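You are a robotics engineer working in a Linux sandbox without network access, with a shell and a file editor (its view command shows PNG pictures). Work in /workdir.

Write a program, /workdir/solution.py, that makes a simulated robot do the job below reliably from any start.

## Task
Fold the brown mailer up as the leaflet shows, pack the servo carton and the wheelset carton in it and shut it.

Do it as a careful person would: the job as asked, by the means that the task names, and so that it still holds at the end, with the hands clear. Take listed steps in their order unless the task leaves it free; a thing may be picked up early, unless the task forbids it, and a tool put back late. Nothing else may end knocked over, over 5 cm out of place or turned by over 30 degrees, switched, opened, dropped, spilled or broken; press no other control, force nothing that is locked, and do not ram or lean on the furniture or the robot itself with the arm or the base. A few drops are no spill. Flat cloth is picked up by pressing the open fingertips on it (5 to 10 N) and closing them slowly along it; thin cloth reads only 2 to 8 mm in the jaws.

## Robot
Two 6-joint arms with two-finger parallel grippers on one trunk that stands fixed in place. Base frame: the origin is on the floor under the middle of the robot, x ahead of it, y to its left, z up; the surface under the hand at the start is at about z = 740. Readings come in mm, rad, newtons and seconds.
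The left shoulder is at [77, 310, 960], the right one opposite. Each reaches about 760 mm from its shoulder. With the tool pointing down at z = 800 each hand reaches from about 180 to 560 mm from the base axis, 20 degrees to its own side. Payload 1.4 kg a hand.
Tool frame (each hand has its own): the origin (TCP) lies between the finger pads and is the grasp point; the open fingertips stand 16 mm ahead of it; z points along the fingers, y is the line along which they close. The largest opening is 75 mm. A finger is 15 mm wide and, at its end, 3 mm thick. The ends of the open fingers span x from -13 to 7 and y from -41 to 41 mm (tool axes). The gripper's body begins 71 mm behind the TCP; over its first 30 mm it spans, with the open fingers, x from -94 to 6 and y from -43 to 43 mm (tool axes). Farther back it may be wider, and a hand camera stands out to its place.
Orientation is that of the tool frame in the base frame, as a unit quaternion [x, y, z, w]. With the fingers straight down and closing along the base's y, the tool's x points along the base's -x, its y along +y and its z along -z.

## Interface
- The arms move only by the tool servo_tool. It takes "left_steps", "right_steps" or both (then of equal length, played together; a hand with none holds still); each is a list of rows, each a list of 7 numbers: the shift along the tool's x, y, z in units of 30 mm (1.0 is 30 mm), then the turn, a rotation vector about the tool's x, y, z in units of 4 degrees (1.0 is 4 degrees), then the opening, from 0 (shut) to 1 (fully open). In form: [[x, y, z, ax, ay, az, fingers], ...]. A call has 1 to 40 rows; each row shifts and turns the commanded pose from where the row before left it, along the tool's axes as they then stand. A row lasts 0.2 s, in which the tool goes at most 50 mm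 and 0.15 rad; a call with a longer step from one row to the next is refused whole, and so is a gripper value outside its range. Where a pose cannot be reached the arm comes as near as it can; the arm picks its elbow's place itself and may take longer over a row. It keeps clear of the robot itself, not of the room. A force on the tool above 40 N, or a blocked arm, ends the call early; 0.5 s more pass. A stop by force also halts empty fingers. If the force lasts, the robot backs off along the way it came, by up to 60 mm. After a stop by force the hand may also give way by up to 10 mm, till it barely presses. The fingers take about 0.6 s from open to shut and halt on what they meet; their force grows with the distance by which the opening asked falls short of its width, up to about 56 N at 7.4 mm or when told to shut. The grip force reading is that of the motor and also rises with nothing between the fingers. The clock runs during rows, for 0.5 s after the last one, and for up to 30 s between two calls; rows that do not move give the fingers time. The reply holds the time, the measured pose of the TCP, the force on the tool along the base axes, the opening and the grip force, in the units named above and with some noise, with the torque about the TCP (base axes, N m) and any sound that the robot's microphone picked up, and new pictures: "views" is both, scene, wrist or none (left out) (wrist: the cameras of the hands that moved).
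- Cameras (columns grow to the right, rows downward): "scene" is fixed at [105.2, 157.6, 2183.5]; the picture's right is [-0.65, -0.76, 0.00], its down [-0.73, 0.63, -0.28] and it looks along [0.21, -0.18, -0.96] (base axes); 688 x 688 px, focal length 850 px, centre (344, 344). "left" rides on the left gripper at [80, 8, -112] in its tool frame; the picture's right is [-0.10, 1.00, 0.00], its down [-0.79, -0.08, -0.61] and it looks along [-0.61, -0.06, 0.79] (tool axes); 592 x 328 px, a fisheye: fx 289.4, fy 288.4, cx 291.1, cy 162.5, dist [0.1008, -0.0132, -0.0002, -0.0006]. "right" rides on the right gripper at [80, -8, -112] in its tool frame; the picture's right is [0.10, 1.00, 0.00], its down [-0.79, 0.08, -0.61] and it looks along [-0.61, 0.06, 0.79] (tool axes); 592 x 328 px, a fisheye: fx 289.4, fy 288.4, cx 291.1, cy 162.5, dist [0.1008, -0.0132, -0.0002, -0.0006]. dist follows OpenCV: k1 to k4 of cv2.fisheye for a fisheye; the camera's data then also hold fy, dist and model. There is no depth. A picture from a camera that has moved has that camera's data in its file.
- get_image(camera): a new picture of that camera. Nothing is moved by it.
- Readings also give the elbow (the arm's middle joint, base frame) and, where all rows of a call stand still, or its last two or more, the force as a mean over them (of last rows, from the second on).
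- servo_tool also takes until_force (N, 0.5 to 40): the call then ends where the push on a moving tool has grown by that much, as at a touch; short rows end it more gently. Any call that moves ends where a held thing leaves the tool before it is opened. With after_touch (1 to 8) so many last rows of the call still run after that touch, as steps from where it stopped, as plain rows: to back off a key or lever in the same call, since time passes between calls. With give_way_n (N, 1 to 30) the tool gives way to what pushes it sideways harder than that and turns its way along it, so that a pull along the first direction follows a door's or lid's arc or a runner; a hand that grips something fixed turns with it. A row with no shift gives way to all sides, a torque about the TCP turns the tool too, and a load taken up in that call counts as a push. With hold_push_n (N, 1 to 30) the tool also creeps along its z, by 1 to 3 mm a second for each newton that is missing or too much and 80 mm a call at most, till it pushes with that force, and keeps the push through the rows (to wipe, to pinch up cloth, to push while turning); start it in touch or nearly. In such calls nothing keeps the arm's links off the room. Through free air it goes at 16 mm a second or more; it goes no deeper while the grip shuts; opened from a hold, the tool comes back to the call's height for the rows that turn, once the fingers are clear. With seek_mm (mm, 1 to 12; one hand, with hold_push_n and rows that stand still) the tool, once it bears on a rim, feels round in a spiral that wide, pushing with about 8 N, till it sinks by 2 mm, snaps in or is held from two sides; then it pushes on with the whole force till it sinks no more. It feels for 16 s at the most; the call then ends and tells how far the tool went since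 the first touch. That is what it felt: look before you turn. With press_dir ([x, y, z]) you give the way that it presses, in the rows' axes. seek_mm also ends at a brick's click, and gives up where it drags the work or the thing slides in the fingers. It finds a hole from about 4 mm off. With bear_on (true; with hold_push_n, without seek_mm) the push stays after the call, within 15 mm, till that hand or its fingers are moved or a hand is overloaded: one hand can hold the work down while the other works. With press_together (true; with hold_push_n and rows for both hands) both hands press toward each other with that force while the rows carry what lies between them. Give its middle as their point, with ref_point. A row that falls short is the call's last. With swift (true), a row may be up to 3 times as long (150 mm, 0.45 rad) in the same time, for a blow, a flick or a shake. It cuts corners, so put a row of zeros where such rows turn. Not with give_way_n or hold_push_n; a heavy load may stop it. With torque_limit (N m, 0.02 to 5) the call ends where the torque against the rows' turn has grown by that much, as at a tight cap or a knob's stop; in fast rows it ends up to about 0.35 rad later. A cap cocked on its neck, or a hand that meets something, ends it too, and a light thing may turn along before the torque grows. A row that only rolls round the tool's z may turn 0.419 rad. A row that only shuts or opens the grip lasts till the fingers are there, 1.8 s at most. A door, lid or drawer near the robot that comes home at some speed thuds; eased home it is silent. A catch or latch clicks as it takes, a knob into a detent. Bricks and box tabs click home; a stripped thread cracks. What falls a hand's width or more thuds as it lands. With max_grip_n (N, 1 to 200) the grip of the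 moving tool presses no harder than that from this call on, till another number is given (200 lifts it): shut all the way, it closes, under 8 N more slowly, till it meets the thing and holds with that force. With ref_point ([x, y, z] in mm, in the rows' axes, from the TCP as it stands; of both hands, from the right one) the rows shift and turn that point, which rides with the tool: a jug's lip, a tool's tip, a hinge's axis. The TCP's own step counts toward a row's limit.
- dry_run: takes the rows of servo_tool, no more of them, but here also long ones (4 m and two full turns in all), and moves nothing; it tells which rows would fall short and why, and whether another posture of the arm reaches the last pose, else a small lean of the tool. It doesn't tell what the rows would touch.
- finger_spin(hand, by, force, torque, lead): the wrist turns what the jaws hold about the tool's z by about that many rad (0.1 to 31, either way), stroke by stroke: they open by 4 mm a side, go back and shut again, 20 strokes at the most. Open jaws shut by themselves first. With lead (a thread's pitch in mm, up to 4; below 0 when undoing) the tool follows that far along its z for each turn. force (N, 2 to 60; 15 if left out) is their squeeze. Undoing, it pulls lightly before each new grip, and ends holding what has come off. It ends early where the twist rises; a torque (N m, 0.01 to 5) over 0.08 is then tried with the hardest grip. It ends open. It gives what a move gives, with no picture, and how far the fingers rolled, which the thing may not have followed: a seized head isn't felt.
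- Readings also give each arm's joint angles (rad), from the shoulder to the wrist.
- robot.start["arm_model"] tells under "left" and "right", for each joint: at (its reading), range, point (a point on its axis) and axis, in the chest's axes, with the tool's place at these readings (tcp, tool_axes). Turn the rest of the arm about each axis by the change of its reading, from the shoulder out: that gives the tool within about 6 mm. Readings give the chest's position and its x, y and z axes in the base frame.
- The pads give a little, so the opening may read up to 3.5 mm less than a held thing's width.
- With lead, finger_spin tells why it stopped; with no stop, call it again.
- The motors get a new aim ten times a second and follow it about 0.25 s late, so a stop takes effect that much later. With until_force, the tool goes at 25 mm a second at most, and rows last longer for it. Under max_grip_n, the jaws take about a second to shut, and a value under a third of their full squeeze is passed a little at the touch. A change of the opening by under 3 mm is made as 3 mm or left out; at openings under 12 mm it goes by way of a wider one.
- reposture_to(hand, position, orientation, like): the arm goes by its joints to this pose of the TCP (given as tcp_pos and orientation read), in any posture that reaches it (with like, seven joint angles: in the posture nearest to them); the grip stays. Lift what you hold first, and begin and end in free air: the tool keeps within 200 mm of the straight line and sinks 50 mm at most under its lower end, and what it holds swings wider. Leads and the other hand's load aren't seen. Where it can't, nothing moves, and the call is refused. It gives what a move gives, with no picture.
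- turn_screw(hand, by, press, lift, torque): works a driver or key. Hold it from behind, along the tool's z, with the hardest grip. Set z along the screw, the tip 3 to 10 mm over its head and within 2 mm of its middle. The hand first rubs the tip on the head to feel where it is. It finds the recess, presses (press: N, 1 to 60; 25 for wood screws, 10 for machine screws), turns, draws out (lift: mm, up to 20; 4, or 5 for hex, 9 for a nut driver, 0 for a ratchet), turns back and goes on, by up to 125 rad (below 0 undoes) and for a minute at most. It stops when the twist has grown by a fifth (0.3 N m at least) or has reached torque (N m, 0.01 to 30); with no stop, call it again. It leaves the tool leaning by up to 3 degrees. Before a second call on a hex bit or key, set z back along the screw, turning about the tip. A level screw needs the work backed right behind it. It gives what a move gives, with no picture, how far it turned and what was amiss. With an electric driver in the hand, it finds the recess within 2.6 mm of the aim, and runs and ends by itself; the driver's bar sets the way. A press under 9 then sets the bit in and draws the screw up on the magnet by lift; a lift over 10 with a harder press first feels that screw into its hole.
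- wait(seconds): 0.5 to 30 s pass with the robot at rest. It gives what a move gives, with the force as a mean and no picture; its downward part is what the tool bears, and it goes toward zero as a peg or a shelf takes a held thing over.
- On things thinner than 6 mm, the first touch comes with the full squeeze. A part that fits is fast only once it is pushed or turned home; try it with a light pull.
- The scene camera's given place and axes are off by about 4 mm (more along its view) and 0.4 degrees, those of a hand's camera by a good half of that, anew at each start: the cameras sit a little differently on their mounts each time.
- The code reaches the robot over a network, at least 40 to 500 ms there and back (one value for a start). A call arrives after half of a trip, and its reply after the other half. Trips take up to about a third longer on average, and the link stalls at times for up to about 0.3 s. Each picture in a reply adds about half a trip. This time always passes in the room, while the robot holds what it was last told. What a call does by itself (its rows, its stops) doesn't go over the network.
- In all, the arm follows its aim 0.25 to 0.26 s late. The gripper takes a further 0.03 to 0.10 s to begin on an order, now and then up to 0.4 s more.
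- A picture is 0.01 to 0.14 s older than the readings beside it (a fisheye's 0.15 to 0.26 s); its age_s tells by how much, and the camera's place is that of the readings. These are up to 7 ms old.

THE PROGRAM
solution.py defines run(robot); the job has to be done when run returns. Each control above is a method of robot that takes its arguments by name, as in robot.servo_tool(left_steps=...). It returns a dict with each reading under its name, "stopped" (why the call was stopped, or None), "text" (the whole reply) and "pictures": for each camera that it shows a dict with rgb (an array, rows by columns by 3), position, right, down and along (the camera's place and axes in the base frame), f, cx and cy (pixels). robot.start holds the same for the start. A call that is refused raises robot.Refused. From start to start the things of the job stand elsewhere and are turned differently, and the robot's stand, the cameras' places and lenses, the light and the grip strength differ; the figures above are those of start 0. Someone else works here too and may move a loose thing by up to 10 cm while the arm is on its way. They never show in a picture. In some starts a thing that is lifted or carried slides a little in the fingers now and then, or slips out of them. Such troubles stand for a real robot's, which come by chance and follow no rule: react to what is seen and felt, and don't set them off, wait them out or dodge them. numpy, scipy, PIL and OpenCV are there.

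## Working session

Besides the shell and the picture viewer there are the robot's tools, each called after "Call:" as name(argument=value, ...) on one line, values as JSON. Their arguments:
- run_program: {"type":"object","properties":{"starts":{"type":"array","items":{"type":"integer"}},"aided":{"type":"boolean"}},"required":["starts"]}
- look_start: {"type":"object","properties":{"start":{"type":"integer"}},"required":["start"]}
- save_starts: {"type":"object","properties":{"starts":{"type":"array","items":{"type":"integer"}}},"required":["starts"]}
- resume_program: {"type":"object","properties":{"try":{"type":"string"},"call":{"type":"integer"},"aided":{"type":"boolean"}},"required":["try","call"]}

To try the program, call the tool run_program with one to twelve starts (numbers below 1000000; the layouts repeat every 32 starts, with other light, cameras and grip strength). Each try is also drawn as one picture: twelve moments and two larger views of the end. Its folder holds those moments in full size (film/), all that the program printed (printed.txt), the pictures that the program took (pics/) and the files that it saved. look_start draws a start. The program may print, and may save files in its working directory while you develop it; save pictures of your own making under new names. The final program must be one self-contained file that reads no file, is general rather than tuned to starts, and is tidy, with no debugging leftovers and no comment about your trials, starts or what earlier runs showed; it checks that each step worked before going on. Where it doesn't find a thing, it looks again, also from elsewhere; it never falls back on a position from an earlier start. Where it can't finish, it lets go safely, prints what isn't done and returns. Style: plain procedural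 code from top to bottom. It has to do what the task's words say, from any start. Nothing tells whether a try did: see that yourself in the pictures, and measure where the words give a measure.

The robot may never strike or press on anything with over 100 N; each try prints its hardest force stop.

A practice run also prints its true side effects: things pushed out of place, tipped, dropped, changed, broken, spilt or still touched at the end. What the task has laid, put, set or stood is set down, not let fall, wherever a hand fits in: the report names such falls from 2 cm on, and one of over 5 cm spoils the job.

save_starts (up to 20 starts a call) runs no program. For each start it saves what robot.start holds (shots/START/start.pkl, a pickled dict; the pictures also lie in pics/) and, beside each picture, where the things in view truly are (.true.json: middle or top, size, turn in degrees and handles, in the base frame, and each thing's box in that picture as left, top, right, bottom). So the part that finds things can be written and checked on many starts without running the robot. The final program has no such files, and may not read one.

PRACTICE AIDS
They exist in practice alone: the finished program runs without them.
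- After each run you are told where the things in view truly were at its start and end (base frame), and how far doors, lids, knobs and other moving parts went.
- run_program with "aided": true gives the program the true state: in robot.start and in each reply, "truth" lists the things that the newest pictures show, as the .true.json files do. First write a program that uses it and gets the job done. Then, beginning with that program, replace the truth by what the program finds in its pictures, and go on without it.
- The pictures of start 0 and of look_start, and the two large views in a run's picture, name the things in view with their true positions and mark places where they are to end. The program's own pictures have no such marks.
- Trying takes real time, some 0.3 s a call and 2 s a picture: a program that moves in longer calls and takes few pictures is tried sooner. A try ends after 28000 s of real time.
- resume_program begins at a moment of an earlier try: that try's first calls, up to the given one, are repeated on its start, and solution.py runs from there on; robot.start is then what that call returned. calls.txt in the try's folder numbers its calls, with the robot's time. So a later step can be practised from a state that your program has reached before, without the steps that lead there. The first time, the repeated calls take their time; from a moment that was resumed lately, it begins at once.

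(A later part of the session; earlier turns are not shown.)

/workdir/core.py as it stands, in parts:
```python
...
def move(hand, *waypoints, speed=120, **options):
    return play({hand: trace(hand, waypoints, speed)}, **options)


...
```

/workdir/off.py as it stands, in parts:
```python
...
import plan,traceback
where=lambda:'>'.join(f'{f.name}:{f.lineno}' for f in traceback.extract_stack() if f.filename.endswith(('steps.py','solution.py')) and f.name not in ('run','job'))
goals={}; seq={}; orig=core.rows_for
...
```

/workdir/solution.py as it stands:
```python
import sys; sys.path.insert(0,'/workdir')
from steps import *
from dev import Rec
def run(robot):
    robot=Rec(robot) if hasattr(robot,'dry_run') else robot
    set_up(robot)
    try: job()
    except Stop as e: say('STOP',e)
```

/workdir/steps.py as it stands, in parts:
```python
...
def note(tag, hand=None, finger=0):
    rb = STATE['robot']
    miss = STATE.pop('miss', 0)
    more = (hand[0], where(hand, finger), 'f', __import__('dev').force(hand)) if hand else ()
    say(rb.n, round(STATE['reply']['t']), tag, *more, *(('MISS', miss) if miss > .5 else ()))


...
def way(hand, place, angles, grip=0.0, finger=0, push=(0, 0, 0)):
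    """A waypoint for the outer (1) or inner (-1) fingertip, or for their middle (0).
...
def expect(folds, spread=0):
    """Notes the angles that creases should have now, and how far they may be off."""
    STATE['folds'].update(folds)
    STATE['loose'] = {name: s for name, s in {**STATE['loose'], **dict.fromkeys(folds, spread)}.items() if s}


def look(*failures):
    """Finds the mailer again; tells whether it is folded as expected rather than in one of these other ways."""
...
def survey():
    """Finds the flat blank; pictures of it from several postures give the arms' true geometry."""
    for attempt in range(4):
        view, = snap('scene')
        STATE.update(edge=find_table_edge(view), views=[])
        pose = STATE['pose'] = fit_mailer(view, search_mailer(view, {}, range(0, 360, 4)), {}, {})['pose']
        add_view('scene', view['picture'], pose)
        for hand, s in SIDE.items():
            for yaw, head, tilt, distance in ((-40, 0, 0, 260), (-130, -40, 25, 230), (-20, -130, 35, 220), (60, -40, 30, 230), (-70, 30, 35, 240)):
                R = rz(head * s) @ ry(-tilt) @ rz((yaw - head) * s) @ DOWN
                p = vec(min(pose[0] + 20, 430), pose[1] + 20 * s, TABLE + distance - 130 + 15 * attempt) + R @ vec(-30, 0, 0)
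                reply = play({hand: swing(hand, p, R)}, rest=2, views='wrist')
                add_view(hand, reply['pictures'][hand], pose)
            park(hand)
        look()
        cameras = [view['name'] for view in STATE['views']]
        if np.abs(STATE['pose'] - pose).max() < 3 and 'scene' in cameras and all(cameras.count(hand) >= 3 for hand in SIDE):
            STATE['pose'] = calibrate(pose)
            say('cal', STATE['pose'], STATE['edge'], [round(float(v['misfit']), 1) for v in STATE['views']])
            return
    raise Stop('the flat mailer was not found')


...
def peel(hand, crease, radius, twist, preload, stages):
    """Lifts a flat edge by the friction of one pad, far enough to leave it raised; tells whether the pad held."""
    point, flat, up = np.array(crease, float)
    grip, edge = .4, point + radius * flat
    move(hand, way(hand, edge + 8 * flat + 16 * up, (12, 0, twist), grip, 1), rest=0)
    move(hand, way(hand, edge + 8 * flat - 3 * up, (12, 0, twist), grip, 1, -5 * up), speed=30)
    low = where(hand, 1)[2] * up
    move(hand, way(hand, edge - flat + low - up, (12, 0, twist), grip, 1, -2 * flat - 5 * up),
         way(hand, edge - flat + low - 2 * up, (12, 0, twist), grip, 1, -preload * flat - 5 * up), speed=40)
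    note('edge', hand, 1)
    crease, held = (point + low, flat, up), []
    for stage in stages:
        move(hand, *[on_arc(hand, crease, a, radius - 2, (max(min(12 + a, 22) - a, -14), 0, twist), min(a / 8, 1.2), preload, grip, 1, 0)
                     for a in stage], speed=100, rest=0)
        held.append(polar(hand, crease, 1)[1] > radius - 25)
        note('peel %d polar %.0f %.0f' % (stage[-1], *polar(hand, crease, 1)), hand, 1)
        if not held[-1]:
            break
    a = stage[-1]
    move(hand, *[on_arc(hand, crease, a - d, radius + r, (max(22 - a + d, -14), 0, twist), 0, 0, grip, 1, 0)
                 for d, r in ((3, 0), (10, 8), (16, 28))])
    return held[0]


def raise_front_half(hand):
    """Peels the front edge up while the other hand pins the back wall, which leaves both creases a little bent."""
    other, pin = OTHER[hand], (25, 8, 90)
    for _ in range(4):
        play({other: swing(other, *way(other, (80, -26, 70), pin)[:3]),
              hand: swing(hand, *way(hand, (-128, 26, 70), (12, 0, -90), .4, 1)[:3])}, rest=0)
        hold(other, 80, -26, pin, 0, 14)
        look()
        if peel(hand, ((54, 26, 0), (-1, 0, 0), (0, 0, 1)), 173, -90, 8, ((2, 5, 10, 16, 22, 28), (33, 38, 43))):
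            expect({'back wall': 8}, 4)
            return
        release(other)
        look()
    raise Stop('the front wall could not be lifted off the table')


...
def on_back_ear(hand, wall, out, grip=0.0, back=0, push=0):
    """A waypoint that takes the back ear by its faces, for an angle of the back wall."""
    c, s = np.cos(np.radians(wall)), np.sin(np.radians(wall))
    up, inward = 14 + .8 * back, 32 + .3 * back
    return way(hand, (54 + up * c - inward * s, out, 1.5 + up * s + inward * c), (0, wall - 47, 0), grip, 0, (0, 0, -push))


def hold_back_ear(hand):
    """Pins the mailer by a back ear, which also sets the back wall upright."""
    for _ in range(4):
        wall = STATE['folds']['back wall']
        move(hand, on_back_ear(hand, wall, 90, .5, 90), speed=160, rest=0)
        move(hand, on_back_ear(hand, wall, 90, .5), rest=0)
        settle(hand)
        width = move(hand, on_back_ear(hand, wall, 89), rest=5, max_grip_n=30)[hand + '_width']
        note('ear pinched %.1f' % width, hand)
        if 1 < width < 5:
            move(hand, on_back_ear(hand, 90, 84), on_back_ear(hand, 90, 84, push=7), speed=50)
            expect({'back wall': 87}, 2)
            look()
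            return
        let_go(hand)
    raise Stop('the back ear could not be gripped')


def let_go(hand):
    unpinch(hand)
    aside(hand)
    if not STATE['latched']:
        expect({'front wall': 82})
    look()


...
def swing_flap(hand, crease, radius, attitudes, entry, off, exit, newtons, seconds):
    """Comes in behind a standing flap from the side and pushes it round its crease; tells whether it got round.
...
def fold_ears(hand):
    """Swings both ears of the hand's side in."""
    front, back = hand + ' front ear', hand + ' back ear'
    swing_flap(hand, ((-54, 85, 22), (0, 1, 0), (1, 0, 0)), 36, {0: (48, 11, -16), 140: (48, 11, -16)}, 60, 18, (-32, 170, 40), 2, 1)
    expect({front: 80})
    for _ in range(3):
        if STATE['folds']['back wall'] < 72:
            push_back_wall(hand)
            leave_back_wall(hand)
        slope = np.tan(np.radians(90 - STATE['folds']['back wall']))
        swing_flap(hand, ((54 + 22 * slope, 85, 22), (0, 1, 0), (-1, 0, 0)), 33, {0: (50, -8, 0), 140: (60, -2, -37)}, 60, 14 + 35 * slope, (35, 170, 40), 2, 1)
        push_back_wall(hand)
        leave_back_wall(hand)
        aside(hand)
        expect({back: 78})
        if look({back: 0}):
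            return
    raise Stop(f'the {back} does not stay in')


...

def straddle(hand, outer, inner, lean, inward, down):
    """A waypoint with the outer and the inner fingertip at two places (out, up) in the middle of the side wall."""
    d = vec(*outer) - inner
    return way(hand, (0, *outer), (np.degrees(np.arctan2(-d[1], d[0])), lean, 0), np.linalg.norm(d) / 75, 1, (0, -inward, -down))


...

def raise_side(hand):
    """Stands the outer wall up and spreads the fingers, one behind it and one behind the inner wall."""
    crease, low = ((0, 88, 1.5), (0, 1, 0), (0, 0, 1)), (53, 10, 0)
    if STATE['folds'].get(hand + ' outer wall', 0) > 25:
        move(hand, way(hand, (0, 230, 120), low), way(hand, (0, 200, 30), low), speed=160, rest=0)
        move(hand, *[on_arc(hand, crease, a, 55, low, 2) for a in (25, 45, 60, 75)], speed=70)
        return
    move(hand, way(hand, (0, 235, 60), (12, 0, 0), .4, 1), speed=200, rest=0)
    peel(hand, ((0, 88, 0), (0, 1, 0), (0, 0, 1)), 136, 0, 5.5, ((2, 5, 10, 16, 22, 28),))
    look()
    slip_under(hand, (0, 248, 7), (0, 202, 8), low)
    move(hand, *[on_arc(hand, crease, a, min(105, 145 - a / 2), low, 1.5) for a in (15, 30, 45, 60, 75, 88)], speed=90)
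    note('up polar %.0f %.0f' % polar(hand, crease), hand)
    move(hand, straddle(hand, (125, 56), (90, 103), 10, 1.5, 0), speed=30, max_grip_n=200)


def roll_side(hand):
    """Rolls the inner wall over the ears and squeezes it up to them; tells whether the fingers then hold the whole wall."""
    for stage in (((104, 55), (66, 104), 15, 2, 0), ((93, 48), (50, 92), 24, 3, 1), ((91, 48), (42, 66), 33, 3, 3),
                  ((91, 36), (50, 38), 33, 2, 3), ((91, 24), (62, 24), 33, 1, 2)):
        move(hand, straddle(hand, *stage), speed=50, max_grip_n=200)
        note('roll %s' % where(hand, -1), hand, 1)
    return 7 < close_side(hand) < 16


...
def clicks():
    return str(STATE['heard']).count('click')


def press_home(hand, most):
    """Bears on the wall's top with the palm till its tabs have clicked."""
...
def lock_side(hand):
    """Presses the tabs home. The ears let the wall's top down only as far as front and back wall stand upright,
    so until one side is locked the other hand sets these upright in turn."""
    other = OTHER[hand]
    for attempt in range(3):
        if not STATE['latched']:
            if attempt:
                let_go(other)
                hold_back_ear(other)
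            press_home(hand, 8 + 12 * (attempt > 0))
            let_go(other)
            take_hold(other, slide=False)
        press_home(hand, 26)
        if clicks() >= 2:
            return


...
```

```bash
cd /workdir && python3 - <<'E'
s=open('steps.py').read()
def rep(a,b,n=1):
    global s
    assert s.count(a)>=1,a
    s=s.replace(a,b)
rep("swing_flap(hand, ((-54, 85, 22), (0, 1, 0), (1, 0, 0)), 36, {0: (48, 11, -16), 140: (48, 11, -16)}, 60, 18, (-32, 170, 40), 2, 1)",
    "swing_flap(hand, ((-54, 85, 24), (0, 1, 0), (1, 0, 0)), 36, {0: (48, 11, -16), 90: (55, 5, -15), 150: (57, 2, -8)}, 60, 18, (-32, 170, 40), 2, 6)")
rep("swing_flap(hand, ((54 + 22 * slope, 85, 22), (0, 1, 0), (-1, 0, 0)), 33, {0: (50, -8, 0), 140: (60, -2, -37)}, 60, 14 + 35 * slope, (35, 170, 40), 2, 1)",
    "swing_flap(hand, ((54 + 22 * slope, 85, 22), (0, 1, 0), (-1, 0, 0)), 35, {0: (50, -8, 0), 90: (58, -8, -22), 155: (58, -8, -42)}, 60, 14 + 35 * slope, (35, 170, 40), 2, 6)")
rep("expect({front: 80})","expect({front: 85})"); rep("expect({back: 78})","expect({back: 85})")
rep("(0, wall - 47, 0), grip","(0, wall - 50, 0), grip")
rep('''            move(hand, on_back_ear(hand, 90, 84), on_back_ear(hand, 90, 84, push=7), speed=50)
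            expect({'back wall': 87}, 2)
''','''            move(hand, on_back_ear(hand, 86, 85), on_back_ear(hand, 86, 85, push=7), speed=50)
            expect({'back wall': 83}, 3)
''')
rep('''"""Pins the mailer by a back ear, which also sets the back wall upright."""''','''"""Pins the mailer by a back ear."""''')
rep("on_back_ear(hand, wall, 90, .5","on_back_ear(hand, wall, 88, .5"); rep("on_back_ear(hand, wall, 89), rest=5","on_back_ear(hand, wall, 87), rest=5")
rep('''def let_go(hand):''','''def right_back_wall(hand):
    """Pushes the gripped ear down till the back wall stands upright."""
    move(hand, on_back_ear(hand, 94, 85, push=14), speed=50, rest=3)
    note('righted', hand)
    expect({'back wall': 90}, 2)


def let_go(hand):''')
rep('''        raise_side(hand)
        rolled''','''        raise_side(hand)
        if not STATE['latched']:
            right_back_wall(other)
        rolled''')
rep('''                hold_back_ear(other)
            press_home(hand, 8 + 12 * (attempt > 0))
            let_go(other)''','''                hold_back_ear(other)
                right_back_wall(other)
            press_home(hand, 26)
            if clicks() >= 2:
                return
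            let_go(other)''')
rep('''def straddle(hand, outer, inner, lean, inward, down):
    """A waypoint with the outer and the inner fingertip at two places (out, up) in the middle of the side wall."""
    d = vec(*outer) - inner
    return way(hand, (0, *outer),''','''def straddle(hand, ahead, outer, inner, lean, inward, down):
    """A waypoint with the outer and the inner fingertip at two places (out, up) on either side of the side wall."""
    d = vec(*outer) - inner
    return way(hand, (ahead, *outer),''')
rep("straddle(hand, (125, 56)","straddle(hand, 0, (125, 56)")
rep('''(((104, 55), (66, 104), 15, 2, 0), ((93, 48), (50, 92), 24, 3, 1), ((91, 48), (42, 66), 33, 3, 3),
                  ((91, 36), (50, 38), 33, 2, 3), ((91, 24), (62, 24), 33, 1, 2)):''','''((0, (104, 55), (66, 104), 15, 2, 0), (0, (93, 48), (50, 92), 24, 3, 1), (5, (91, 48), (42, 66), 33, 3, 3),
                  (15, (91, 34), (50, 36), 35, 2, 3), (27, (93, 18), (62, 18), 39, 0, 1)):''')
# peel
rep('''         way(hand, edge - flat + low - 2 * up, (12, 0, twist), grip, 1, -preload * flat - 5 * up), speed=40)
    note('edge', hand, 1)
    crease, held = (point + low, flat, up), []
    for stage in stages:''','''         way(hand, edge - flat + low - 2 * up, (12, 0, twist), grip, 1, -preload * flat - 5 * up),
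         way(hand, edge - flat + low - 2 * up, (12, 0, twist), grip, 1, -preload * flat - up), speed=40, rest=2)
    note('edge', hand, 1)
    crease, held = (point + low, flat, up), []
    for stage in stages:''')
rep('''    move(hand, way(hand, (0, 235, 60), (12, 0, 0), .4, 1), speed=200, rest=0)
    peel(hand, ((0, 88, 0), (0, 1, 0), (0, 0, 1)), 136, 0, 5.5, ((2, 5, 10, 16, 22, 28),))
    look()
''','''    for _ in range(4):
        move(hand, way(hand, (0, 235, 60), (12, 0, 0), .4, 1), speed=200, rest=0)
        held = peel(hand, ((0, 88, 0), (0, 1, 0), (0, 0, 1)), 136, 0, 7, ((2, 5, 10, 16), (22, 28)))
        look()
        if held:
            break
''')
rep('''    for _ in range(4):
        STATE['heard'] = []
        (take_hold if STATE['latched'] else hold_back_ear)(other)
''','''    for attempt in range(4):
        STATE['heard'] = []
        (take_hold if STATE['latched'] else hold_back_ear)(other)
        if attempt and STATE['folds'][walls[0]] < 25:
            fold_ears(hand)
''')
open('steps.py','w').write(s)
E
python3 off.py 395,34,-73 | grep "MISS\|BODY\|GAP\|STOP\|^t\|fold_ears" | cut -c1-200
```

```text
84 HIT fold_ears:460>swing_flap:428 l.fin:LFE1@0/1
90 HIT fold_ears:460>swing_flap:428 l.fin:LFE0@0/1
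91 HIT fold_ears:460>swing_flap:432 l.fin:LFE0@0/1
97 HIT fold_ears:467>swing_flap:428 l.fin:LBE1@0/1
102 HIT fold_ears:467>swing_flap:428 l.fin:LBE0@0/2
103 HIT fold_ears:467>swing_flap:432 l.fin:LBE0@0/1
104 HIT fold_ears:467>swing_flap:435 l.fin:LBE1@0/8
122 HIT fold_ears:460>swing_flap:428 r.fin:RFE1@0/1
128 HIT fold_ears:460>swing_flap:428 r.fin:RFE0@0/1
129 HIT fold_ears:460>swing_flap:432 r.fin:RFE0@0/1
135 HIT fold_ears:467>swing_flap:428 r.fin:RBE2@0/1
136 HIT fold_ears:467>swing_flap:428 r.fin:RBE1@0/1
140 HIT fold_ears:467>swing_flap:428 r.fin:RBE0@0/2
141 HIT fold_ears:467>swing_flap:432 r.fin:RBE0@0/1
142 HIT fold_ears:467>swing_flap:435 r.fin:RBE1@0/9
313 638 pinched 3.0 l [-52.9  50.9  46.3] f [ 0.  -1.5 -3.1] MISS 2.6
339 687 pinned l [ 0.4 83.3 69.4] f [ -0.1  -2.9 -16.8] MISS 5.4
341 691 lid 15 [417.   0.   0.] pin [ 0.4 83.3 69.4] r [ 37.7  26.  151.8] f [-1.6 -0.3 -0.2] MISS 1.8
t 730.4000000000004
```

Call:
run_program(starts=[15,2], aided=true)

```text
start 15: the program ran to its end; ended at 979 s after 548 calls; force stops 0; side effects: none; picture: runs/049_start15/film.png
truly, at the start (base frame, mm): brown mailer middle [466.0, -48.0, 741.0], turned -102.0 degrees; servo carton middle [497.0, 254.0, 750.0], turned 159.0 degrees; brown mailer inside top [470.0, -49.0, 743.0], turned -102.0 degrees; wheelset carton middle [537.0, -374.0, 749.0], turned 172.0 degrees; brown mailer left front ear middle [407.0, 76.0, 741.0], turned to -0.0 degrees (shut 90.0, open 0.0); brown mailer front wall middle [382.0, -30.0, 741.0], turned to 0.0 degrees (shut 90.0, open 0.0); brown mailer left outer wall middle [492.0, 70.0, 741.0], turned to -0.0 degrees (shut 90.0, open 0.0); brown mailer left wall top middle [500.0, 105.0, 741.0],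 turned to 0.0 degrees (shut 90.0, open 0.0); brown mailer left inner wall middle [508.0, 139.0, 741.0], turned to 0.0 degrees (shut 90.0, open 0.0); brown mailer right front ear middle [360.0, -136.0, 741.0], turned to -0.0 degrees (shut 90.0, open 0.0); brown mailer left back ear middle [573.0, 40.0, 741.0], turned to 0.0 degrees (shut 90.0, open 0.0); brown mailer back wall middle [551.0, -67.0, 741.0], turned to -0.0 degrees (shut 90.0, open 0.0); brown mailer right outer wall middle [440.0, -167.0, 741.0], turned to -0.0 degrees (shut 90.0, open 0.0); brown mailer right inner wall middle [425.0, -236.0, 741.0], turned to 0.0 degrees (shut 90.0, open 0.0); brown mailer right wall top middle [433.0, -202.0, 741.0], turned to 0.0 degrees (shut 90.0, open 0.0); brown mailer right back ear middle [526.0, -173.0, 741.0], turned to 0.0 degrees (shut 90.0, open 0.0)
truly, at the end (base frame, mm): brown mailer right wall top middle [405.0, -89.0, 807.0], turned to 83.8 degrees (shut 90.0, open 0.0); brown mailer right outer wall middle [405.0, -93.0, 774.0], turned to 89.6 degrees (shut 90.0, open 0.0); brown mailer left wall top middle [420.0, 80.0, 807.0], turned to 89.0 degrees (shut 90.0, open 0.0); brown mailer right inner wall middle [405.0, -86.0, 775.0], turned to 95.5 degrees (shut 90.0, open 0.0); brown mailer right lid wing middle [407.0, -82.0, 780.0], turned to 89.1 degrees (shut 90.0, open 0.0); brown mailer left outer wall middle [420.0, 84.0, 774.0], turned to 89.6 degrees (shut 90.0, open 0.0); brown mailer left inner wall middle [420.0, 77.0, 775.0], turned to 91.3 degrees (shut 90.0, open 0.0)
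truly, parts that move: brown mailer left front ear turns from 90 (shut) to 0 (open) degrees: -0 at the start, -5.6 to 157.2 on the way, 90 at the end; brown mailer front wall turns from 90 (shut) to 0 (open) degrees: 0 at the start, -0.1 to 137.7 on the way, 89.2 at the end; brown mailer left outer wall turns from 90 (shut) to 0 (open) degrees: -0 at the start, -0 to 90.4 on the way, 89.6 at the end; brown mailer left wall top turns from 90 (shut) to 0 (open) degrees: 0 at the start, -0.2 to 98.9 on the way, 89 at the end; brown mailer left inner wall turns from 90 (shut) to 0 (open) degrees: 0 at the start, 0 to 107 on the way, 91.3 at the end; brown mailer right front ear turns from 90 (shut) to 0 (open) degrees: -0 at the start, -5.6 to 152.6 on the way, 89.5 at the end; brown mailer left back ear turns from 90 (shut) to 0 (open) degrees: 0 at the start, -4.9 to 150 on the way, 89.5 at the end; brown mailer back wall turns from 90 (shut) to 0 (open) degrees: -0 at the start, -0 to 138.1 on the way, 91.2 at the end

start 2: the program ran to its end; ended at 1140 s after 622 calls; force stops 0; side effects: swap box front is still touched; picture: runs/049_start2/film.png
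truly, at the start (base frame, mm): brown mailer middle [355.0, 48.0, 741.0], turned -126.0 degrees; servo carton middle [379.0, 344.0, 750.0], turned -70.0 degrees; brown mailer inside top [359.0, 45.0, 743.0], turned -126.0 degrees; wheelset carton middle [441.0, -266.0, 749.0], turned 87.0 degrees; brown mailer right back ear middle [360.0, -90.0, 741.0], turned to 0.0 degrees (shut 90.0, open 0.0); brown mailer right outer wall middle [284.0, -50.0, 741.0], turned to -0.0 degrees (shut 90.0, open 0.0); brown mailer right wall top middle [263.0, -79.0, 741.0], turned to 0.0 degrees (shut 90.0, open 0.0); brown mailer right inner wall middle [243.0, -108.0, 741.0], turned to 0.0 degrees (shut 90.0, open 0.0); brown mailer back wall middle [426.0, -3.0, 741.0], turned to -0.0 degrees (shut 90.0, open 0.0); brown mailer right lid wing middle [435.0, -135.0, 741.0], turned to 0.0 degrees (shut 90.0, open 0.0); brown mailer right front ear middle [223.0, 9.0, 741.0], turned to -0.0 degrees (shut 90.0, open 0.0); brown mailer lid middle [494.0, -53.0, 741.0], turned to -0.0 degrees (shut 90.0, open 0.0); brown mailer front wall middle [286.0, 98.0, 741.0], turned to 0.0 degrees (shut 90.0, open 0.0); brown mailer left back ear middle [488.0, 86.0, 741.0], turned to 0.0 degrees (shut 90.0, open 0.0); brown mailer tuck flap middle [560.0, -101.0, 741.0], turned to -0.0 degrees (shut 90.0, open 0.0); brown mailer left outer wall middle [426.0, 146.0, 741.0], turned to -0.0 degrees (shut 90.0, open 0.0)
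truly, at the end (base frame, mm): brown mailer middle [415.0, -8.0, 741.0], turned -91.0 degrees; servo carton middle [417.0, 19.0, 753.0], turned 0.0 degrees; brown mailer inside top [419.0, -8.0, 743.0], turned -91.0 degrees; wheelset carton middle [423.0, -32.0, 752.0], turned -2.0 degrees; brown mailer right wall top middle [414.0, -93.0, 807.0], turned to 80.5 degrees (shut 90.0, open 0.0); brown mailer front wall middle [361.0, -7.0, 774.0], turned to 90.4 degrees (shut 90.0, open 0.0); brown mailer right inner wall middle [414.0, -89.0, 776.0], turned to 98.8 degrees (shut 90.0, open 0.0); brown mailer right outer wall middle [414.0, -96.0, 774.0], turned to 89.7 degrees (shut 90.0, open 0.0); brown mailer right lid wing middle [452.0, -109.0, 857.0], turned to -0.1 degrees (shut 90.0, open 0.0); brown mailer lid middle [453.0, -8.0, 857.0], turned to 15.2 degrees (shut 90.0, open 0.0); brown mailer back wall middle [469.0, -9.0, 774.0], turned to 91.0 degrees (shut 90.0, open 0.0); brown mailer left inner wall middle [417.0, 74.0, 775.0], turned to 91.4 degrees (shut 90.0, open 0.0); brown mailer left wall top middle [417.0, 78.0, 807.0], turned to 88.0 degrees (shut 90.0, open 0.0); brown mailer left lid wing middle [449.0, 92.0, 855.0], turned to 16.6 degrees (shut 90.0, open 0.0); brown mailer left outer wall middle [417.0, 81.0, 774.0], turned to 89.6 degrees (shut 90.0, open 0.0); brown mailer tuck flap middle [431.0, -8.0, 935.0], turned to -0.3 degrees (shut 90.0, open 0.0)
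truly, parts that move: brown mailer right back ear turns from 90 (shut) to 0 (open) degrees: 0 at the start, -0.9 to 155.2 on the way, 89.5 at the end; brown mailer right outer wall turns from 90 (shut) to 0 (open) degrees: -0 at the start, -0.1 to 89.7 on the way, 89.7 at the end; brown mailer right wall top turns from 90 (shut) to 0 (open) degrees: 0 at the start, -0.1 to 81.9 on the way, 80.5 at the end; brown mailer right inner wall turns from 90 (shut) to 0 (open) degrees: 0 at the start, 0 to 116.1 on the way, 98.8 at the end; brown mailer back wall turns from 90 (shut) to 0 (open) degrees: -0 at the start, -0 to 138.3 on the way, 91 at the end; brown mailer right lid wing turns from 90 (shut) to 0 (open) degrees: 0 at the start, -2.7 to 12.1 on the way, -0.1 at the end; brown mailer right front ear turns from 90 (shut) to 0 (open) degrees: -0 at the start, -7 to 151 on the way, 89.5 at the end; brown mailer lid turns from 90 (shut) to 0 (open) degrees: -0 at the start, -9.9 to 29.8 on the way, 15.2 at the end
```

View /workdir/runs/049_start15/film.png

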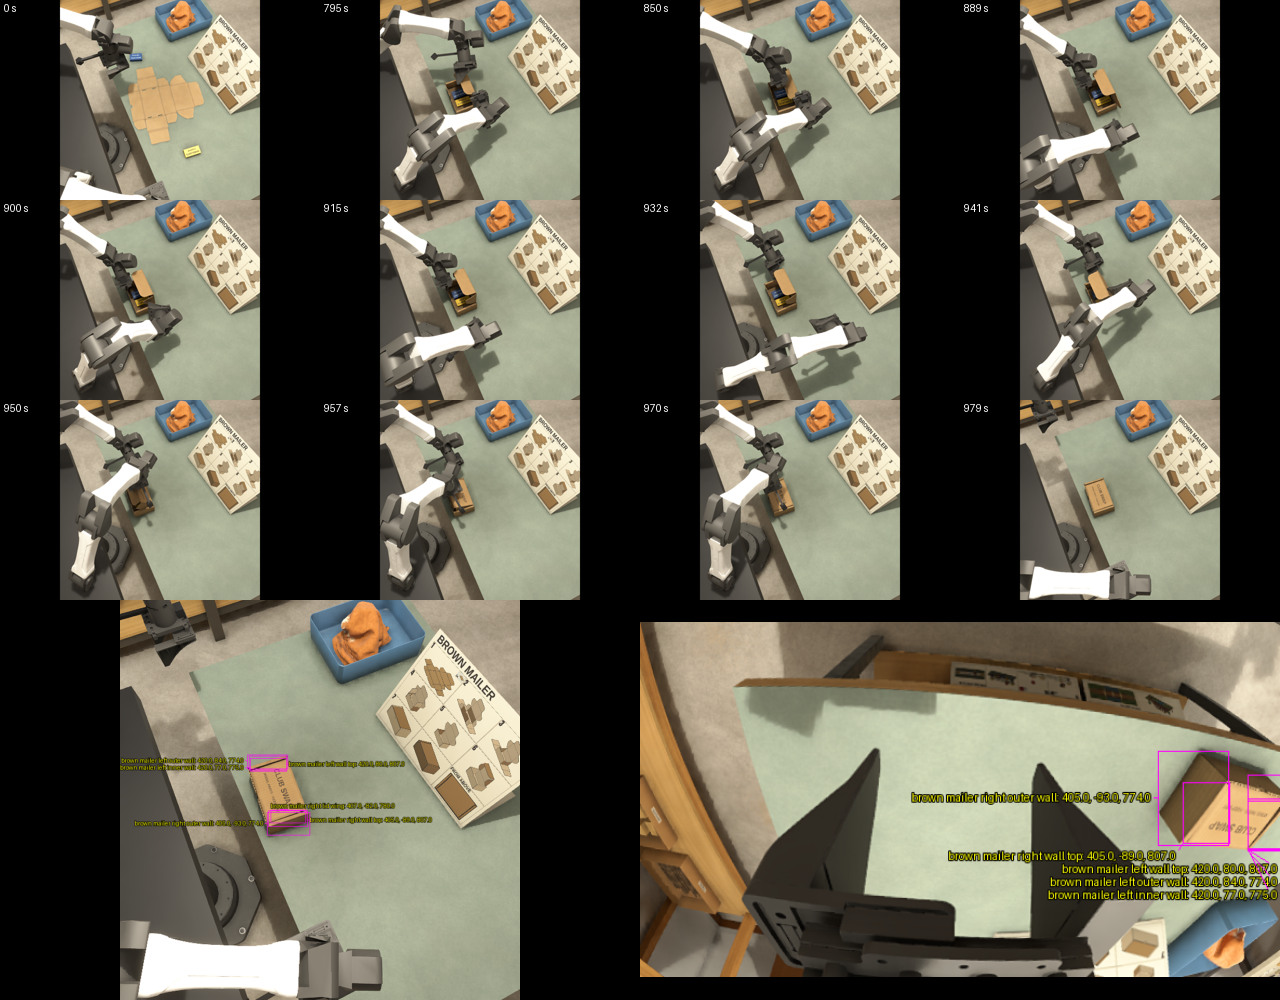

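```bash
cd /workdir && cat > nn.sh <<'E'
#!/bin/bash
# nn.sh run from to [exclude-pattern]
awk -v f=$2 -v t=$3 '{n=($1=="!!"||$1==">>")?($1=="!!"?$3:$2):$1; if(n+0>0) last=n+0; if(last>=f && last<=t) print}' runs/$1/notes.txt | sed 's/  */ /g; s/\[ /[/g; s/ \]/]/g' | grep -v "${4:-zzzz}" | cut -c1-${5:-170}
E
chmod +x nn.sh; ./nn.sh 049_start15 135 999 " roll \| short \| before \|eased\|hover\|took\|slid" 150
```

```text
137 look [417. 4. 0.] err [-2. 0. 0.] wrong 0 [] bw=74 | BW=73.8 FW=89.8 lid=3.7
151 300 flap polar 145 36 l [-33.4 55.7 23.2] f [-0.3 -1.1 0.2]
165 322 flap polar 146 33 l [41.6 57.6 22.8] f [0.9 -0.8 -0.4]
168 329 nudged l [43.8 116.7 120.2] f [-0.6 0.9 1.2]
172 look [416.8 2.6 0.5] err [-2.2 -0.4 0.5] wrong 0 [553] bw=79 | BW=79.8 FW=90.5 LBE=87.3 LFE=92.2 lid=3.8
177 look [416.3 2.1 0.2] err [-2.7 -0.9 0.2] wrong 0 [] bw=79 | LBE=87.3 LFE=92.2
184 354 pinched 2.7 l [-59. 49.6 46.2] f [0. -0.6 -0.5]
186 look [417.1 2.9 0.7] err [-1.9 -1.1 0.7] wrong 0 [] bw=78 | BW=78.4 FW=90.2 LBE=87.3 LFE=92.2 lid=3.8
199 376 flap polar 145 34 r [-34.8 57.2 22.] f [-1.3 0.2 0.4]
213 398 flap polar 147 34 r [40. 56.8 24.1] f [0.4 0.4 0.2]
216 404 nudged r [39.2 114.9 122.5] f [-1.2 1.9 1.]
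220 look [415. 2.2 -0.5] err [-3. -0.8 0.5] wrong 0 [210] bw=80 | BW=80.2 FW=90.7 LBE=87.3 LFE=92.1 lid=4.9 RFE=89.5
222 ~ FW=82
225 look [415. 2.2 -0.5] err [-3. -0.8 -0.5] wrong 0 [] bw=80 | LBE=87.3 LFE=92.1 RBE=90.8 RFE=89.5
228 ~ BW=78
231 ~ LBE=89
231 426 ear pinched 2.2 l [23.2 87.2 19.7] f [-1. 0.2 2.7]
232 ~ BW=82
233 look [415.8 2.1 1.1] err [-3.2 -0.9 0.1] wrong 0 [] bw=83 | BW=82.5 FW=81.4 LBE=88.8 LFE=92.1 lid=4.6 RFE=89.5
235 ~ L=-8
239 ~ L=-1
240 442 edge r [-1.8 220.2 -0.5] f [0.3 -6.5 -1.7]
241 444 peel 16 polar 18 123 r [-1.1 205.6 35.1] f [0.1 -5. -2.1]
242 445 peel 28 polar 33 111 r [0.3 181.2 58.6] f [0.3 -2.2 -0.7]
243 ~ LFE=94 RIW=10 RWT=13
244 look [414. 8.5 1.1] err [-3. -0.5 0.1] wrong 0 [] bw=83 l=-2 | BW=82.5 FW=81.3 LBE=90.1 LFE=93.7 RIW=9.7 RWT=12.6
246 ~ LBE=90
248 ~ RWT=14
248 453 under r [-2.8 201.9 7.4] f [0.4 -0.4 -0.2]
249 ~ ROW=76 RIW=16 RWT=22
249 456 up polar 88 104 r [-4.7 91.2 105.3] f [0.6 -0.3 -0.1]
250 ~ ROW=77 RIW=18 RWT=24
251 ~ LFE=95 LOW=1 LBE=92 BW=81 ROW=79
251 460 righted l [15.1 83.5 20.1] f [2.4 -0.5 -13.2]
252 ~ RFE=91 ROW=90
253 ~ RFE=107 ROW=92 RIW=25 RWT=36 RBE=103
254 ~ RFE=112 BW=79 RIW=28 RWT=74 RBE=105
255 ~ LFE=93 RFE=96 LBE=90 BW=77 ROW=91 RIW=80 RWT=62 RBE=97
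!! stopped 255 stopped in row 6 (right hand): the held thing left the tool; the commanded pose is now the measured one
256 ~ RFE=94
257 ~ RFE=90 RIW=102 RWT=57 RBE=92
258 ~ RIW=121 RWT=58 RBE=90
258 472 squeezed 35: 8.5 gf 40.4 r [22.6 82.1 16.2] f [4.5 -0.6 -6.]
259 ~ RIW=123 RWT=48
260 ~ BW=79 RWT=50
261 ~ LFE=91 RIW=121 RWT=55
261 478 palm 8 w 12.3 lean 49.9 F 21 r [28.2 80.9 24.3] f [3. -0.1 -7.8]
262 ~ LBE=88 BW=80 RIW=120 RWT=60
262 481 palm 14 w 9.6 lean 50.3 F 24 r [30. 81.1 23.4] f [1.9 0.3 -10.6]
263 ~ LFE=90 RIW=116 RWT=63
263 483 palm 20 w 9.6 lean 49.7 F 28 r [27.1 82.4 17.3] f [1.7 0.7 -13.8]
264 ~ BW=81 RIW=112 RWT=67
264 485 palm 26 w 9.5 lean 49.4 F 32 r [25.3 82.9 14.7] f [1.2 1.2 -16.6]
266 ~ LFE=88 BW=87 ROW=90
266 489 squeezed 35: 9.0 gf 32.4 r [36.5 79.3 24.4] f [1.8 -0.4 -6.]
267 ~ LFE=90 RWT=68
268 ~ LBE=87 RWT=67
regain left False [26.2 -14.1 28.4]
regained [4.8 -4.4 -0.6]
272 look [427.7 18.6 1.1] err [-1.3 0.6 0.1] wrong 214 [] bw=84 l=-2 | BW=86.2 FW=81.7 LFE=89.8 lid=-1.6 RBE=89.6 RFE=89.6 RIW=112.8 ROW=90.1 RWT=67.2
279 510 pinched 2.7 l [-58.7 50.8 46.7] f [0.2 -0.7 -0.4]
280 ~ FW=86 RIW=114 RWT=66
281 look [428.2 14.6 0.5] err [-2.8 0.6 0.5] wrong 27 [] bw=84 l=-2 | BW=86.1 FW=86.3 LBE=87.4 LFE=89.8 RBE=89.6 RFE=89.6 RIW=114.0 ROW=90.1 RWT=65.9
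282 ~ FW=89 BW=81 RIW=111 RWT=63
283 ~ RIW=115 RWT=65
284 ~ FW=91 RIW=112 RWT=68
284 519 palm 8 w 9.1 lean 49.2 F 21 r [28.3 84.5 22.1] f [2.9 -0.7 -6.8]
285 ~ RIW=111 RWT=69
285 521 palm 14 w 9.1 lean 49.4 F 26 r [28.3 84.1 21.8] f [2.5 -0.2 -10.]
286 ~ RWT=70
286 523 palm 20 w 9.1 lean 48.5 F 29 r [23.7 86.2 14.4] f [2.2 0.3 -13.1]
287 ~ RIW=109
287 525 palm 26 w 9.1 lean 48.2 F 33 r [22.3 87. 12.9] f [2.1 0.7 -16.2]
289 ~ FW=90 BW=83 RIW=102 RWT=78
289 529 squeezed 35: 8.8 gf 31.2 r [31.2 84.1 19.8] f [1.8 -0.6 -5.2]
294 look [428.7 17. 1.1] err [-0.3 -0. 0.1] wrong 33 [] bw=83 l=-2 | BW=82.6 FW=89.8 LFE=89.8 RBE=89.5 RFE=89.5 RIW=102.4 ROW=89.8 RWT=77.9
300 ~ LFE=88 LBE=89
300 545 ear pinched 2.2 l [20.5 86.8 16.9] f [-0.1 0.3 0.7]
301 ~ BW=86
302 look [428.5 19. 0.8] err [-1.5 -0. -0.2] wrong 78 [] bw=86 l=-2 | BW=85.6 LBE=89.8 LFE=89.1 RBE=89.5 RFE=89.5 RIW=103.0 ROW=89.8 RWT=77.3
303 ~ BW=91 RLW=0
303 549 righted l [12.6 85.2 6.8] f [-0.5 0.7 -12.]
304 ~ LBE=88
306 ~ RIW=100 RWT=81
 >> 306 ['heard: click, click']
306 555 palm 8 w 9.4 lean 49.8 F 17 r [31.2 87. 20.7] f [-0.1 -0.4 -4.5]
307 ~ RIW=98 RWT=82
307 557 palm 14 w 9.4 lean 49.8 F 21 r [30.2 86.5 19.7] f [0.2 -0. -8.4]
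308 ~ RIW=96 RWT=85
308 559 palm 20 w 9.4 lean 49.3 F 27 r [26.7 87.8 15.1] f [0.7 0.3 -12.4]
310 563 squeezed 35: 8.8 gf 31.0 r [33.6 86.3 20.8] f [1.4 -1.1 -4.7]
311 ~ LFE=87
313 ~ FW=88
318 look [433.6 17.6 3.3] err [0.6 -0.4 0.3] wrong 0 [10536, 128, 86] bw=92 l=-2 | LBE=87.1 LFE=87.1 RBE=89.5 RFE=89.5 RIW=95.3 ROW=89.6 RWT=84.1
325 ~ FW=90
325 588 pinched 2.9 r [-53.5 49.6 47.4] f [0.5 -0.1 -0.4]
331 look [419.4 0.2 -0.4] err [-2.6 -0.8 0.6] wrong 12 [] l=2 | BW=91.1 FW=89.8 LBE=87.1 LFE=87.1 RBE=89.5 RFE=89.5 RIW=95.3 ROW=89.6 RWT=84.0
333 ~ BW=85 L=-9
337 ~ LOW=0 BW=88 L=-1
338 608 edge l [-2.6 221.2 -1.8] f [0.4 -6.7 -2.]
339 610 peel 16 polar 17 125 l [1.6 207.7 34.1] f [-0.4 -5.2 -1.6]
340 611 peel 28 polar 33 110 l [3.7 180.1 57.6] f [-0.2 -1.9 -0.7]
341 ~ LWT=3 LIW=16
342 look [422.7 -3. -2.5] err [-1.3 1. 0.5] wrong 515 [] l=-2 | BW=88.2 FW=90.4 LIW=15.7 LWT=3.2 RBE=89.5 RFE=89.5 RIW=95.3 ROW=89.6 RWT=84.0
346 ~ LWT=7 LIW=18
346 620 under l [-2.9 200.9 6.] f [-0.4 0.2 0.4]
347 ~ LFE=88 LOW=76 LWT=11 LIW=26 LLW=0
347 623 up polar 88 103 l [-1.2 91.7 104.8] f [-0. -0.3 -0.]
348 ~ LIW=29
349 ~ LOW=90 LIW=27 LBE=90
350 ~ LFE=90 LWT=19 LIW=40
351 ~ LWT=53 LIW=48
352 ~ LWT=94
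353 ~ LWT=99 LIW=60
354 ~ LWT=73 LIW=107
354 636 squeezed 35: 8.6 gf 36.0 l [21.4 82.7 11.3] f [2.4 0.1 -2.6]
355 ~ LWT=81 LIW=98 BW=89
 >> 355 ['heard: click, click']
356 ~ LWT=82
357 ~ FW=91 LIW=97
357 642 palm 8 w 9.0 lean 48.6 F 22 l [26.5 82.8 17.9] f [2.6 -0.2 -5.9]
358 ~ LWT=85 LIW=96
358 644 palm 14 w 9.0 lean 48.5 F 24 l [25.1 82.3 16.6] f [2.8 0.2 -9.8]
359 ~ LWT=86 LIW=94
359 646 palm 20 w 9.0 lean 47.7 F 28 l [20.9 85.3 10.] f [2.2 0.6 -12.5]
361 650 squeezed 35: 8.8 gf 33.2 l [26.9 83.3 14.7] f [2.5 -0.4 -5.2]
369 look [422.8 -3.9 -2.5] err [-2.2 0.1 0.5] wrong 0 [463, 272, 207] l=-1 | LBE=89.5 LFE=89.5 LIW=93.2 LOW=89.6 LWT=86.2 RBE=89.5 RFE=89.5 RIW=95.4 R
377 look [422.8 -3.9 -2.5] err [-2.2 0.1 0.5] wrong 0 [] l=-1 | BW=89.4 FW=90.6 LBE=89.5 LIW=93.2 LOW=89.6 LWT=86.2 RBE=89.5 RIW=95.4 ROW=89.6 RWT=84.
381 686 put 43.2 l [5.7 26.7 16.9] f [1.6 -0.6 -2.7]
386 look [423. -4.1 -2.5] err [-2. -0.1 0.5] wrong 0 [] l=-1 | LBE=89.5 LIW=93.2 LOW=89.6 LWT=86.2 RBE=89.5 RIW=95.4 ROW=89.6 RWT=84.0
packed [array([-1.3, 34.1])]
394 look [423. -4.1 -2.5] err [-2. -0.1 0.5] wrong 0 [] l=-1 | BW=89.4 FW=90.6 LIW=93.2 LOW=89.6 LWT=86.2 RBE=89.5 RIW=95.4 ROW=89.6 RWT=84.0
398 715 put 37.4 r [3.5 25.4 11.2] f [1.2 -0.1 -1.1]
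403 look [423. -3.8 -2.7] err [-2. 0.2 0.3] wrong 0 [] l=-1 | LBE=89.5 LIW=93.2 LOW=89.6 LWT=86.2 RBE=89.5 RIW=95.4 ROW=89.6 RWT=84.0
packed [array([4.3, -18.1])]
405 look [423. -3.8 -2.7] err [-2. 0.2 0.3] wrong 0 [] l=-1 llw=0 rlw=0 | LBE=89.5 LIW=93.2 LOW=89.6 LWT=86.2 RBE=89.5 RIW=95.4 ROW=89.6 RWT=84.0
413 739 pinched 2.9 r [-55. 50.6 46.8] f [0.4 -0. 0.5]
415 look [422.3 -3.8 -3.1] err [-1.7 0.2 -0.1] wrong 131 [] l=-1 llw=1 rlw=1 | BW=89.5 FW=90.4 LBE=89.5 LIW=93.2 LOW=89.6 LWT=86.2 RIW=95.4 ROW=89.6 R
419 ~ LLW=6
420 ~ LLW=13
421 ~ BW=91 L=11 LLW=24
422 ~ LLW=48
423 ~ FW=90 L=-0 LLW=99 TF=1
424 ~ LLW=114
425 ~ L=-3 LLW=123
426 ~ BW=88 L=-5 LLW=145
427 ~ LLW=147
427 760 flap polar 150 36 l [38.9 45.4 117.] f [0.1 0.4 1.2]
428 ~ L=-2 LLW=85
430 look [422.6 -5. -3.5] err [-1.4 -0. -0.5] wrong 103 [865, 240] l=-1 rlw=-0 | BW=89.2 FW=90.1 LBE=89.5 LIW=93.2 LLW=85.3 LOW=89.6 LWT=86.2 RIW=95.4
435 look [421.5 -5. -3.5] err [-2.5 -0. -0.5] wrong 0 [] l=-1 rlw=-1 | BW=89.3 FW=90.1 LIW=93.2 LLW=85.3 LOW=89.6 LWT=86.2 RIW=95.4 ROW=89.6 RWT=84.0
440 783 clamped 2.7 r [58. 57.5 119.4] f [0.3 -0. 0.1]
444 ~ L=-3
446 ~ BW=89 TF=10
447 ~ TF=30
448 ~ TF=60
449 ~ L=-1 TF=57
450 ~ L=3 TF=68
451 ~ L=4 TF=91
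452 ~ TF=100
453 ~ TF=113
454 ~ TF=122
454 808 flap polar 146 57 l [26.5 -5.6 123.8] f [5. -1.5 1.3]
455 ~ L=1 TF=66
456 ~ L=-1
461 look [431. -11. -4.8] err [-3. 1. 0.2] wrong 43 [197] l=-0 rlw=-1 | BW=89.7 FW=90.1 LIW=93.2 LLW=85.2 LOW=89.6 LWT=86.2 RIW=95.4 ROW=89.6 RWT=83.9
464 ~ L=-4
464 831 clamped 2.6 r [54.7 57.1 117.8] f [1.2 -1.1 -0.] MISS 5.8
472 ~ TF=68
473 ~ TF=80
474 ~ TF=89
475 ~ TF=102
476 ~ L=-2 TF=118
477 ~ L=-0 TF=132
478 ~ L=2 TF=138
478 855 flap polar 137 43 l [29. -3.2 139.8] f [1.5 -0. 1.1]
479 ~ L=0 TF=81
485 look [428.6 -11. -4.2] err [-2.4 0. -0.2] wrong 0 [584] l=-0 rlw=0 | BW=89.8 FW=90.1 LIW=93.2 LLW=85.1 LOW=89.6 LWT=86.2 RIW=95.4 ROW=89.6 RWT=83.
493 883 pinched 2.7 l [-51.7 52.1 47.1] f [0.1 -0.3 0.5] MISS 7.9
499 look [418.9 -2.2 0.2] err [-3.1 -0.2 0.2] wrong 0 [] l=-1 rlw=1 | BW=89.8 FW=89.7 LIW=93.2 LLW=85.1 LOW=89.6 LWT=86.2 RBE=89.5 RIW=95.4 ROW=89.6 R
504 ~ RLW=8
505 ~ RLW=20
506 ~ L=4 RLW=47
507 ~ RLW=71
508 ~ L=2 RLW=92
509 ~ L=-1 RLW=112
510 ~ L=-3 RLW=125
511 ~ L=-5 RLW=148
512 908 flap polar 149 35 r [39.1 47.2 119.8] f [2. -1.6 -0.8]
513 ~ L=-1 RLW=86
515 look [419.6 -1.7 0.3] err [-2.4 0.3 0.3] wrong 0 [59, -3] l=-1 | BW=89.2 FW=89.8 LIW=93.2 LLW=85.1 LOW=89.6 LWT=86.1 RIW=95.4 RLW=86.4 ROW=89.6 RW
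520 look [419.9 -1.7 0.] err [-2.1 0.3 0.] wrong 0 [] l=-1 | BW=89.3 FW=89.9 LIW=93.2 LLW=85.1 LOW=89.6 LWT=86.1 RIW=95.4 RLW=86.4 ROW=89.6 RWT=83.9 T
522 look [419.9 -1.7 0.] err [-2.1 0.3 0.] wrong 0 [] l=-1 | LIW=93.2 LLW=85.1 LOW=89.6 LWT=86.1 RIW=95.4 RLW=86.4 ROW=89.6 RWT=83.9
529 936 pinned l [-4.8 83.3 63.4] f [-0.7 0.4 -13.] MISS 6.1
530 look [419.4 -0.6 0.] err [-2.6 1.4 0.] wrong 1 [] l=-1 | BW=89.3 FW=89.9 LFE=90.0 LIW=93.2 LLW=85.1 LOW=90.4 LWT=86.2 RIW=95.4 RLW=86.4 RWT=83.9 T
532 ~ BW=91 L=14
532 941 lid 15 [422. -2. 0.] pin [-4.8 82. 63.3] r [38.8 26. 149.9] f [-1.2 -1. -0.7] MISS 2.4
533 ~ LWT=89 LIW=91 L=25
533 942 lid 35 [413. -4. -5.] pin [-4.7 80.1 63.5] r [11.6 13.8 143.9] f [-1.6 -0.8 -2.]
534 ~ L=49 LLW=89 RLW=88
534 944 lid 55 [412. -4. -5.] pin [-5. 80.2 62.8] r [-17.7 -7.7 125.3] f [-0.8 -0.7 -3.3]
536 ~ L=24 LLW=86 RLW=86 TF=88
536 949 astride r [25.4 -3.5 136.7] f [0.5 -0.7 -1.1]
537 ~ L=34 LLW=88 TF=102
537 950 fork 38 90 w 43 [412. -4. -5.] r [6.4 -4.2 126.4] f [0.4 -0.3 -3.2]
538 ~ L=50 RLW=88 TF=112
538 952 fork 48 116 w 35 [412. -4. -5.] r [-9.7 -4.1 113.3] f [2.5 -0.9 -4.5]
539 ~ L=60 TF=118
539 954 fork 58 116 w 36 [412. -4. -5.] r [-12.5 -3.6 101.2] f [1.6 -0.5 -3.1]
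540 ~ L=67 TF=114
540 956 fork 67 113 w 40 [412. -4. -5.] r [-15.1 -4.1 92.4] f [3.2 -1.4 -5.2]
541 ~ L=66 TF=106
541 957 down 72 r [-5.4 -6.7 90.9] f [-1.1 0.8 -1.5]
542 ~ L=79 TF=99
542 959 down 82 r [-8.4 -7.1 79.2] f [-0.7 0.4 -1.8]
543 ~ L=87 TF=93
543 960 down 90 r [-9.3 -6.9 71.6] f [-0.6 0.2 -2.]
544 ~ L=91 TF=88
544 966 pressed r [-32.4 -5.1 66.2] f [-0.1 0.5 -6.4]
545 970 shut r [-31.9 -3.6 124.] f [-0. 0.2 1.2]
```

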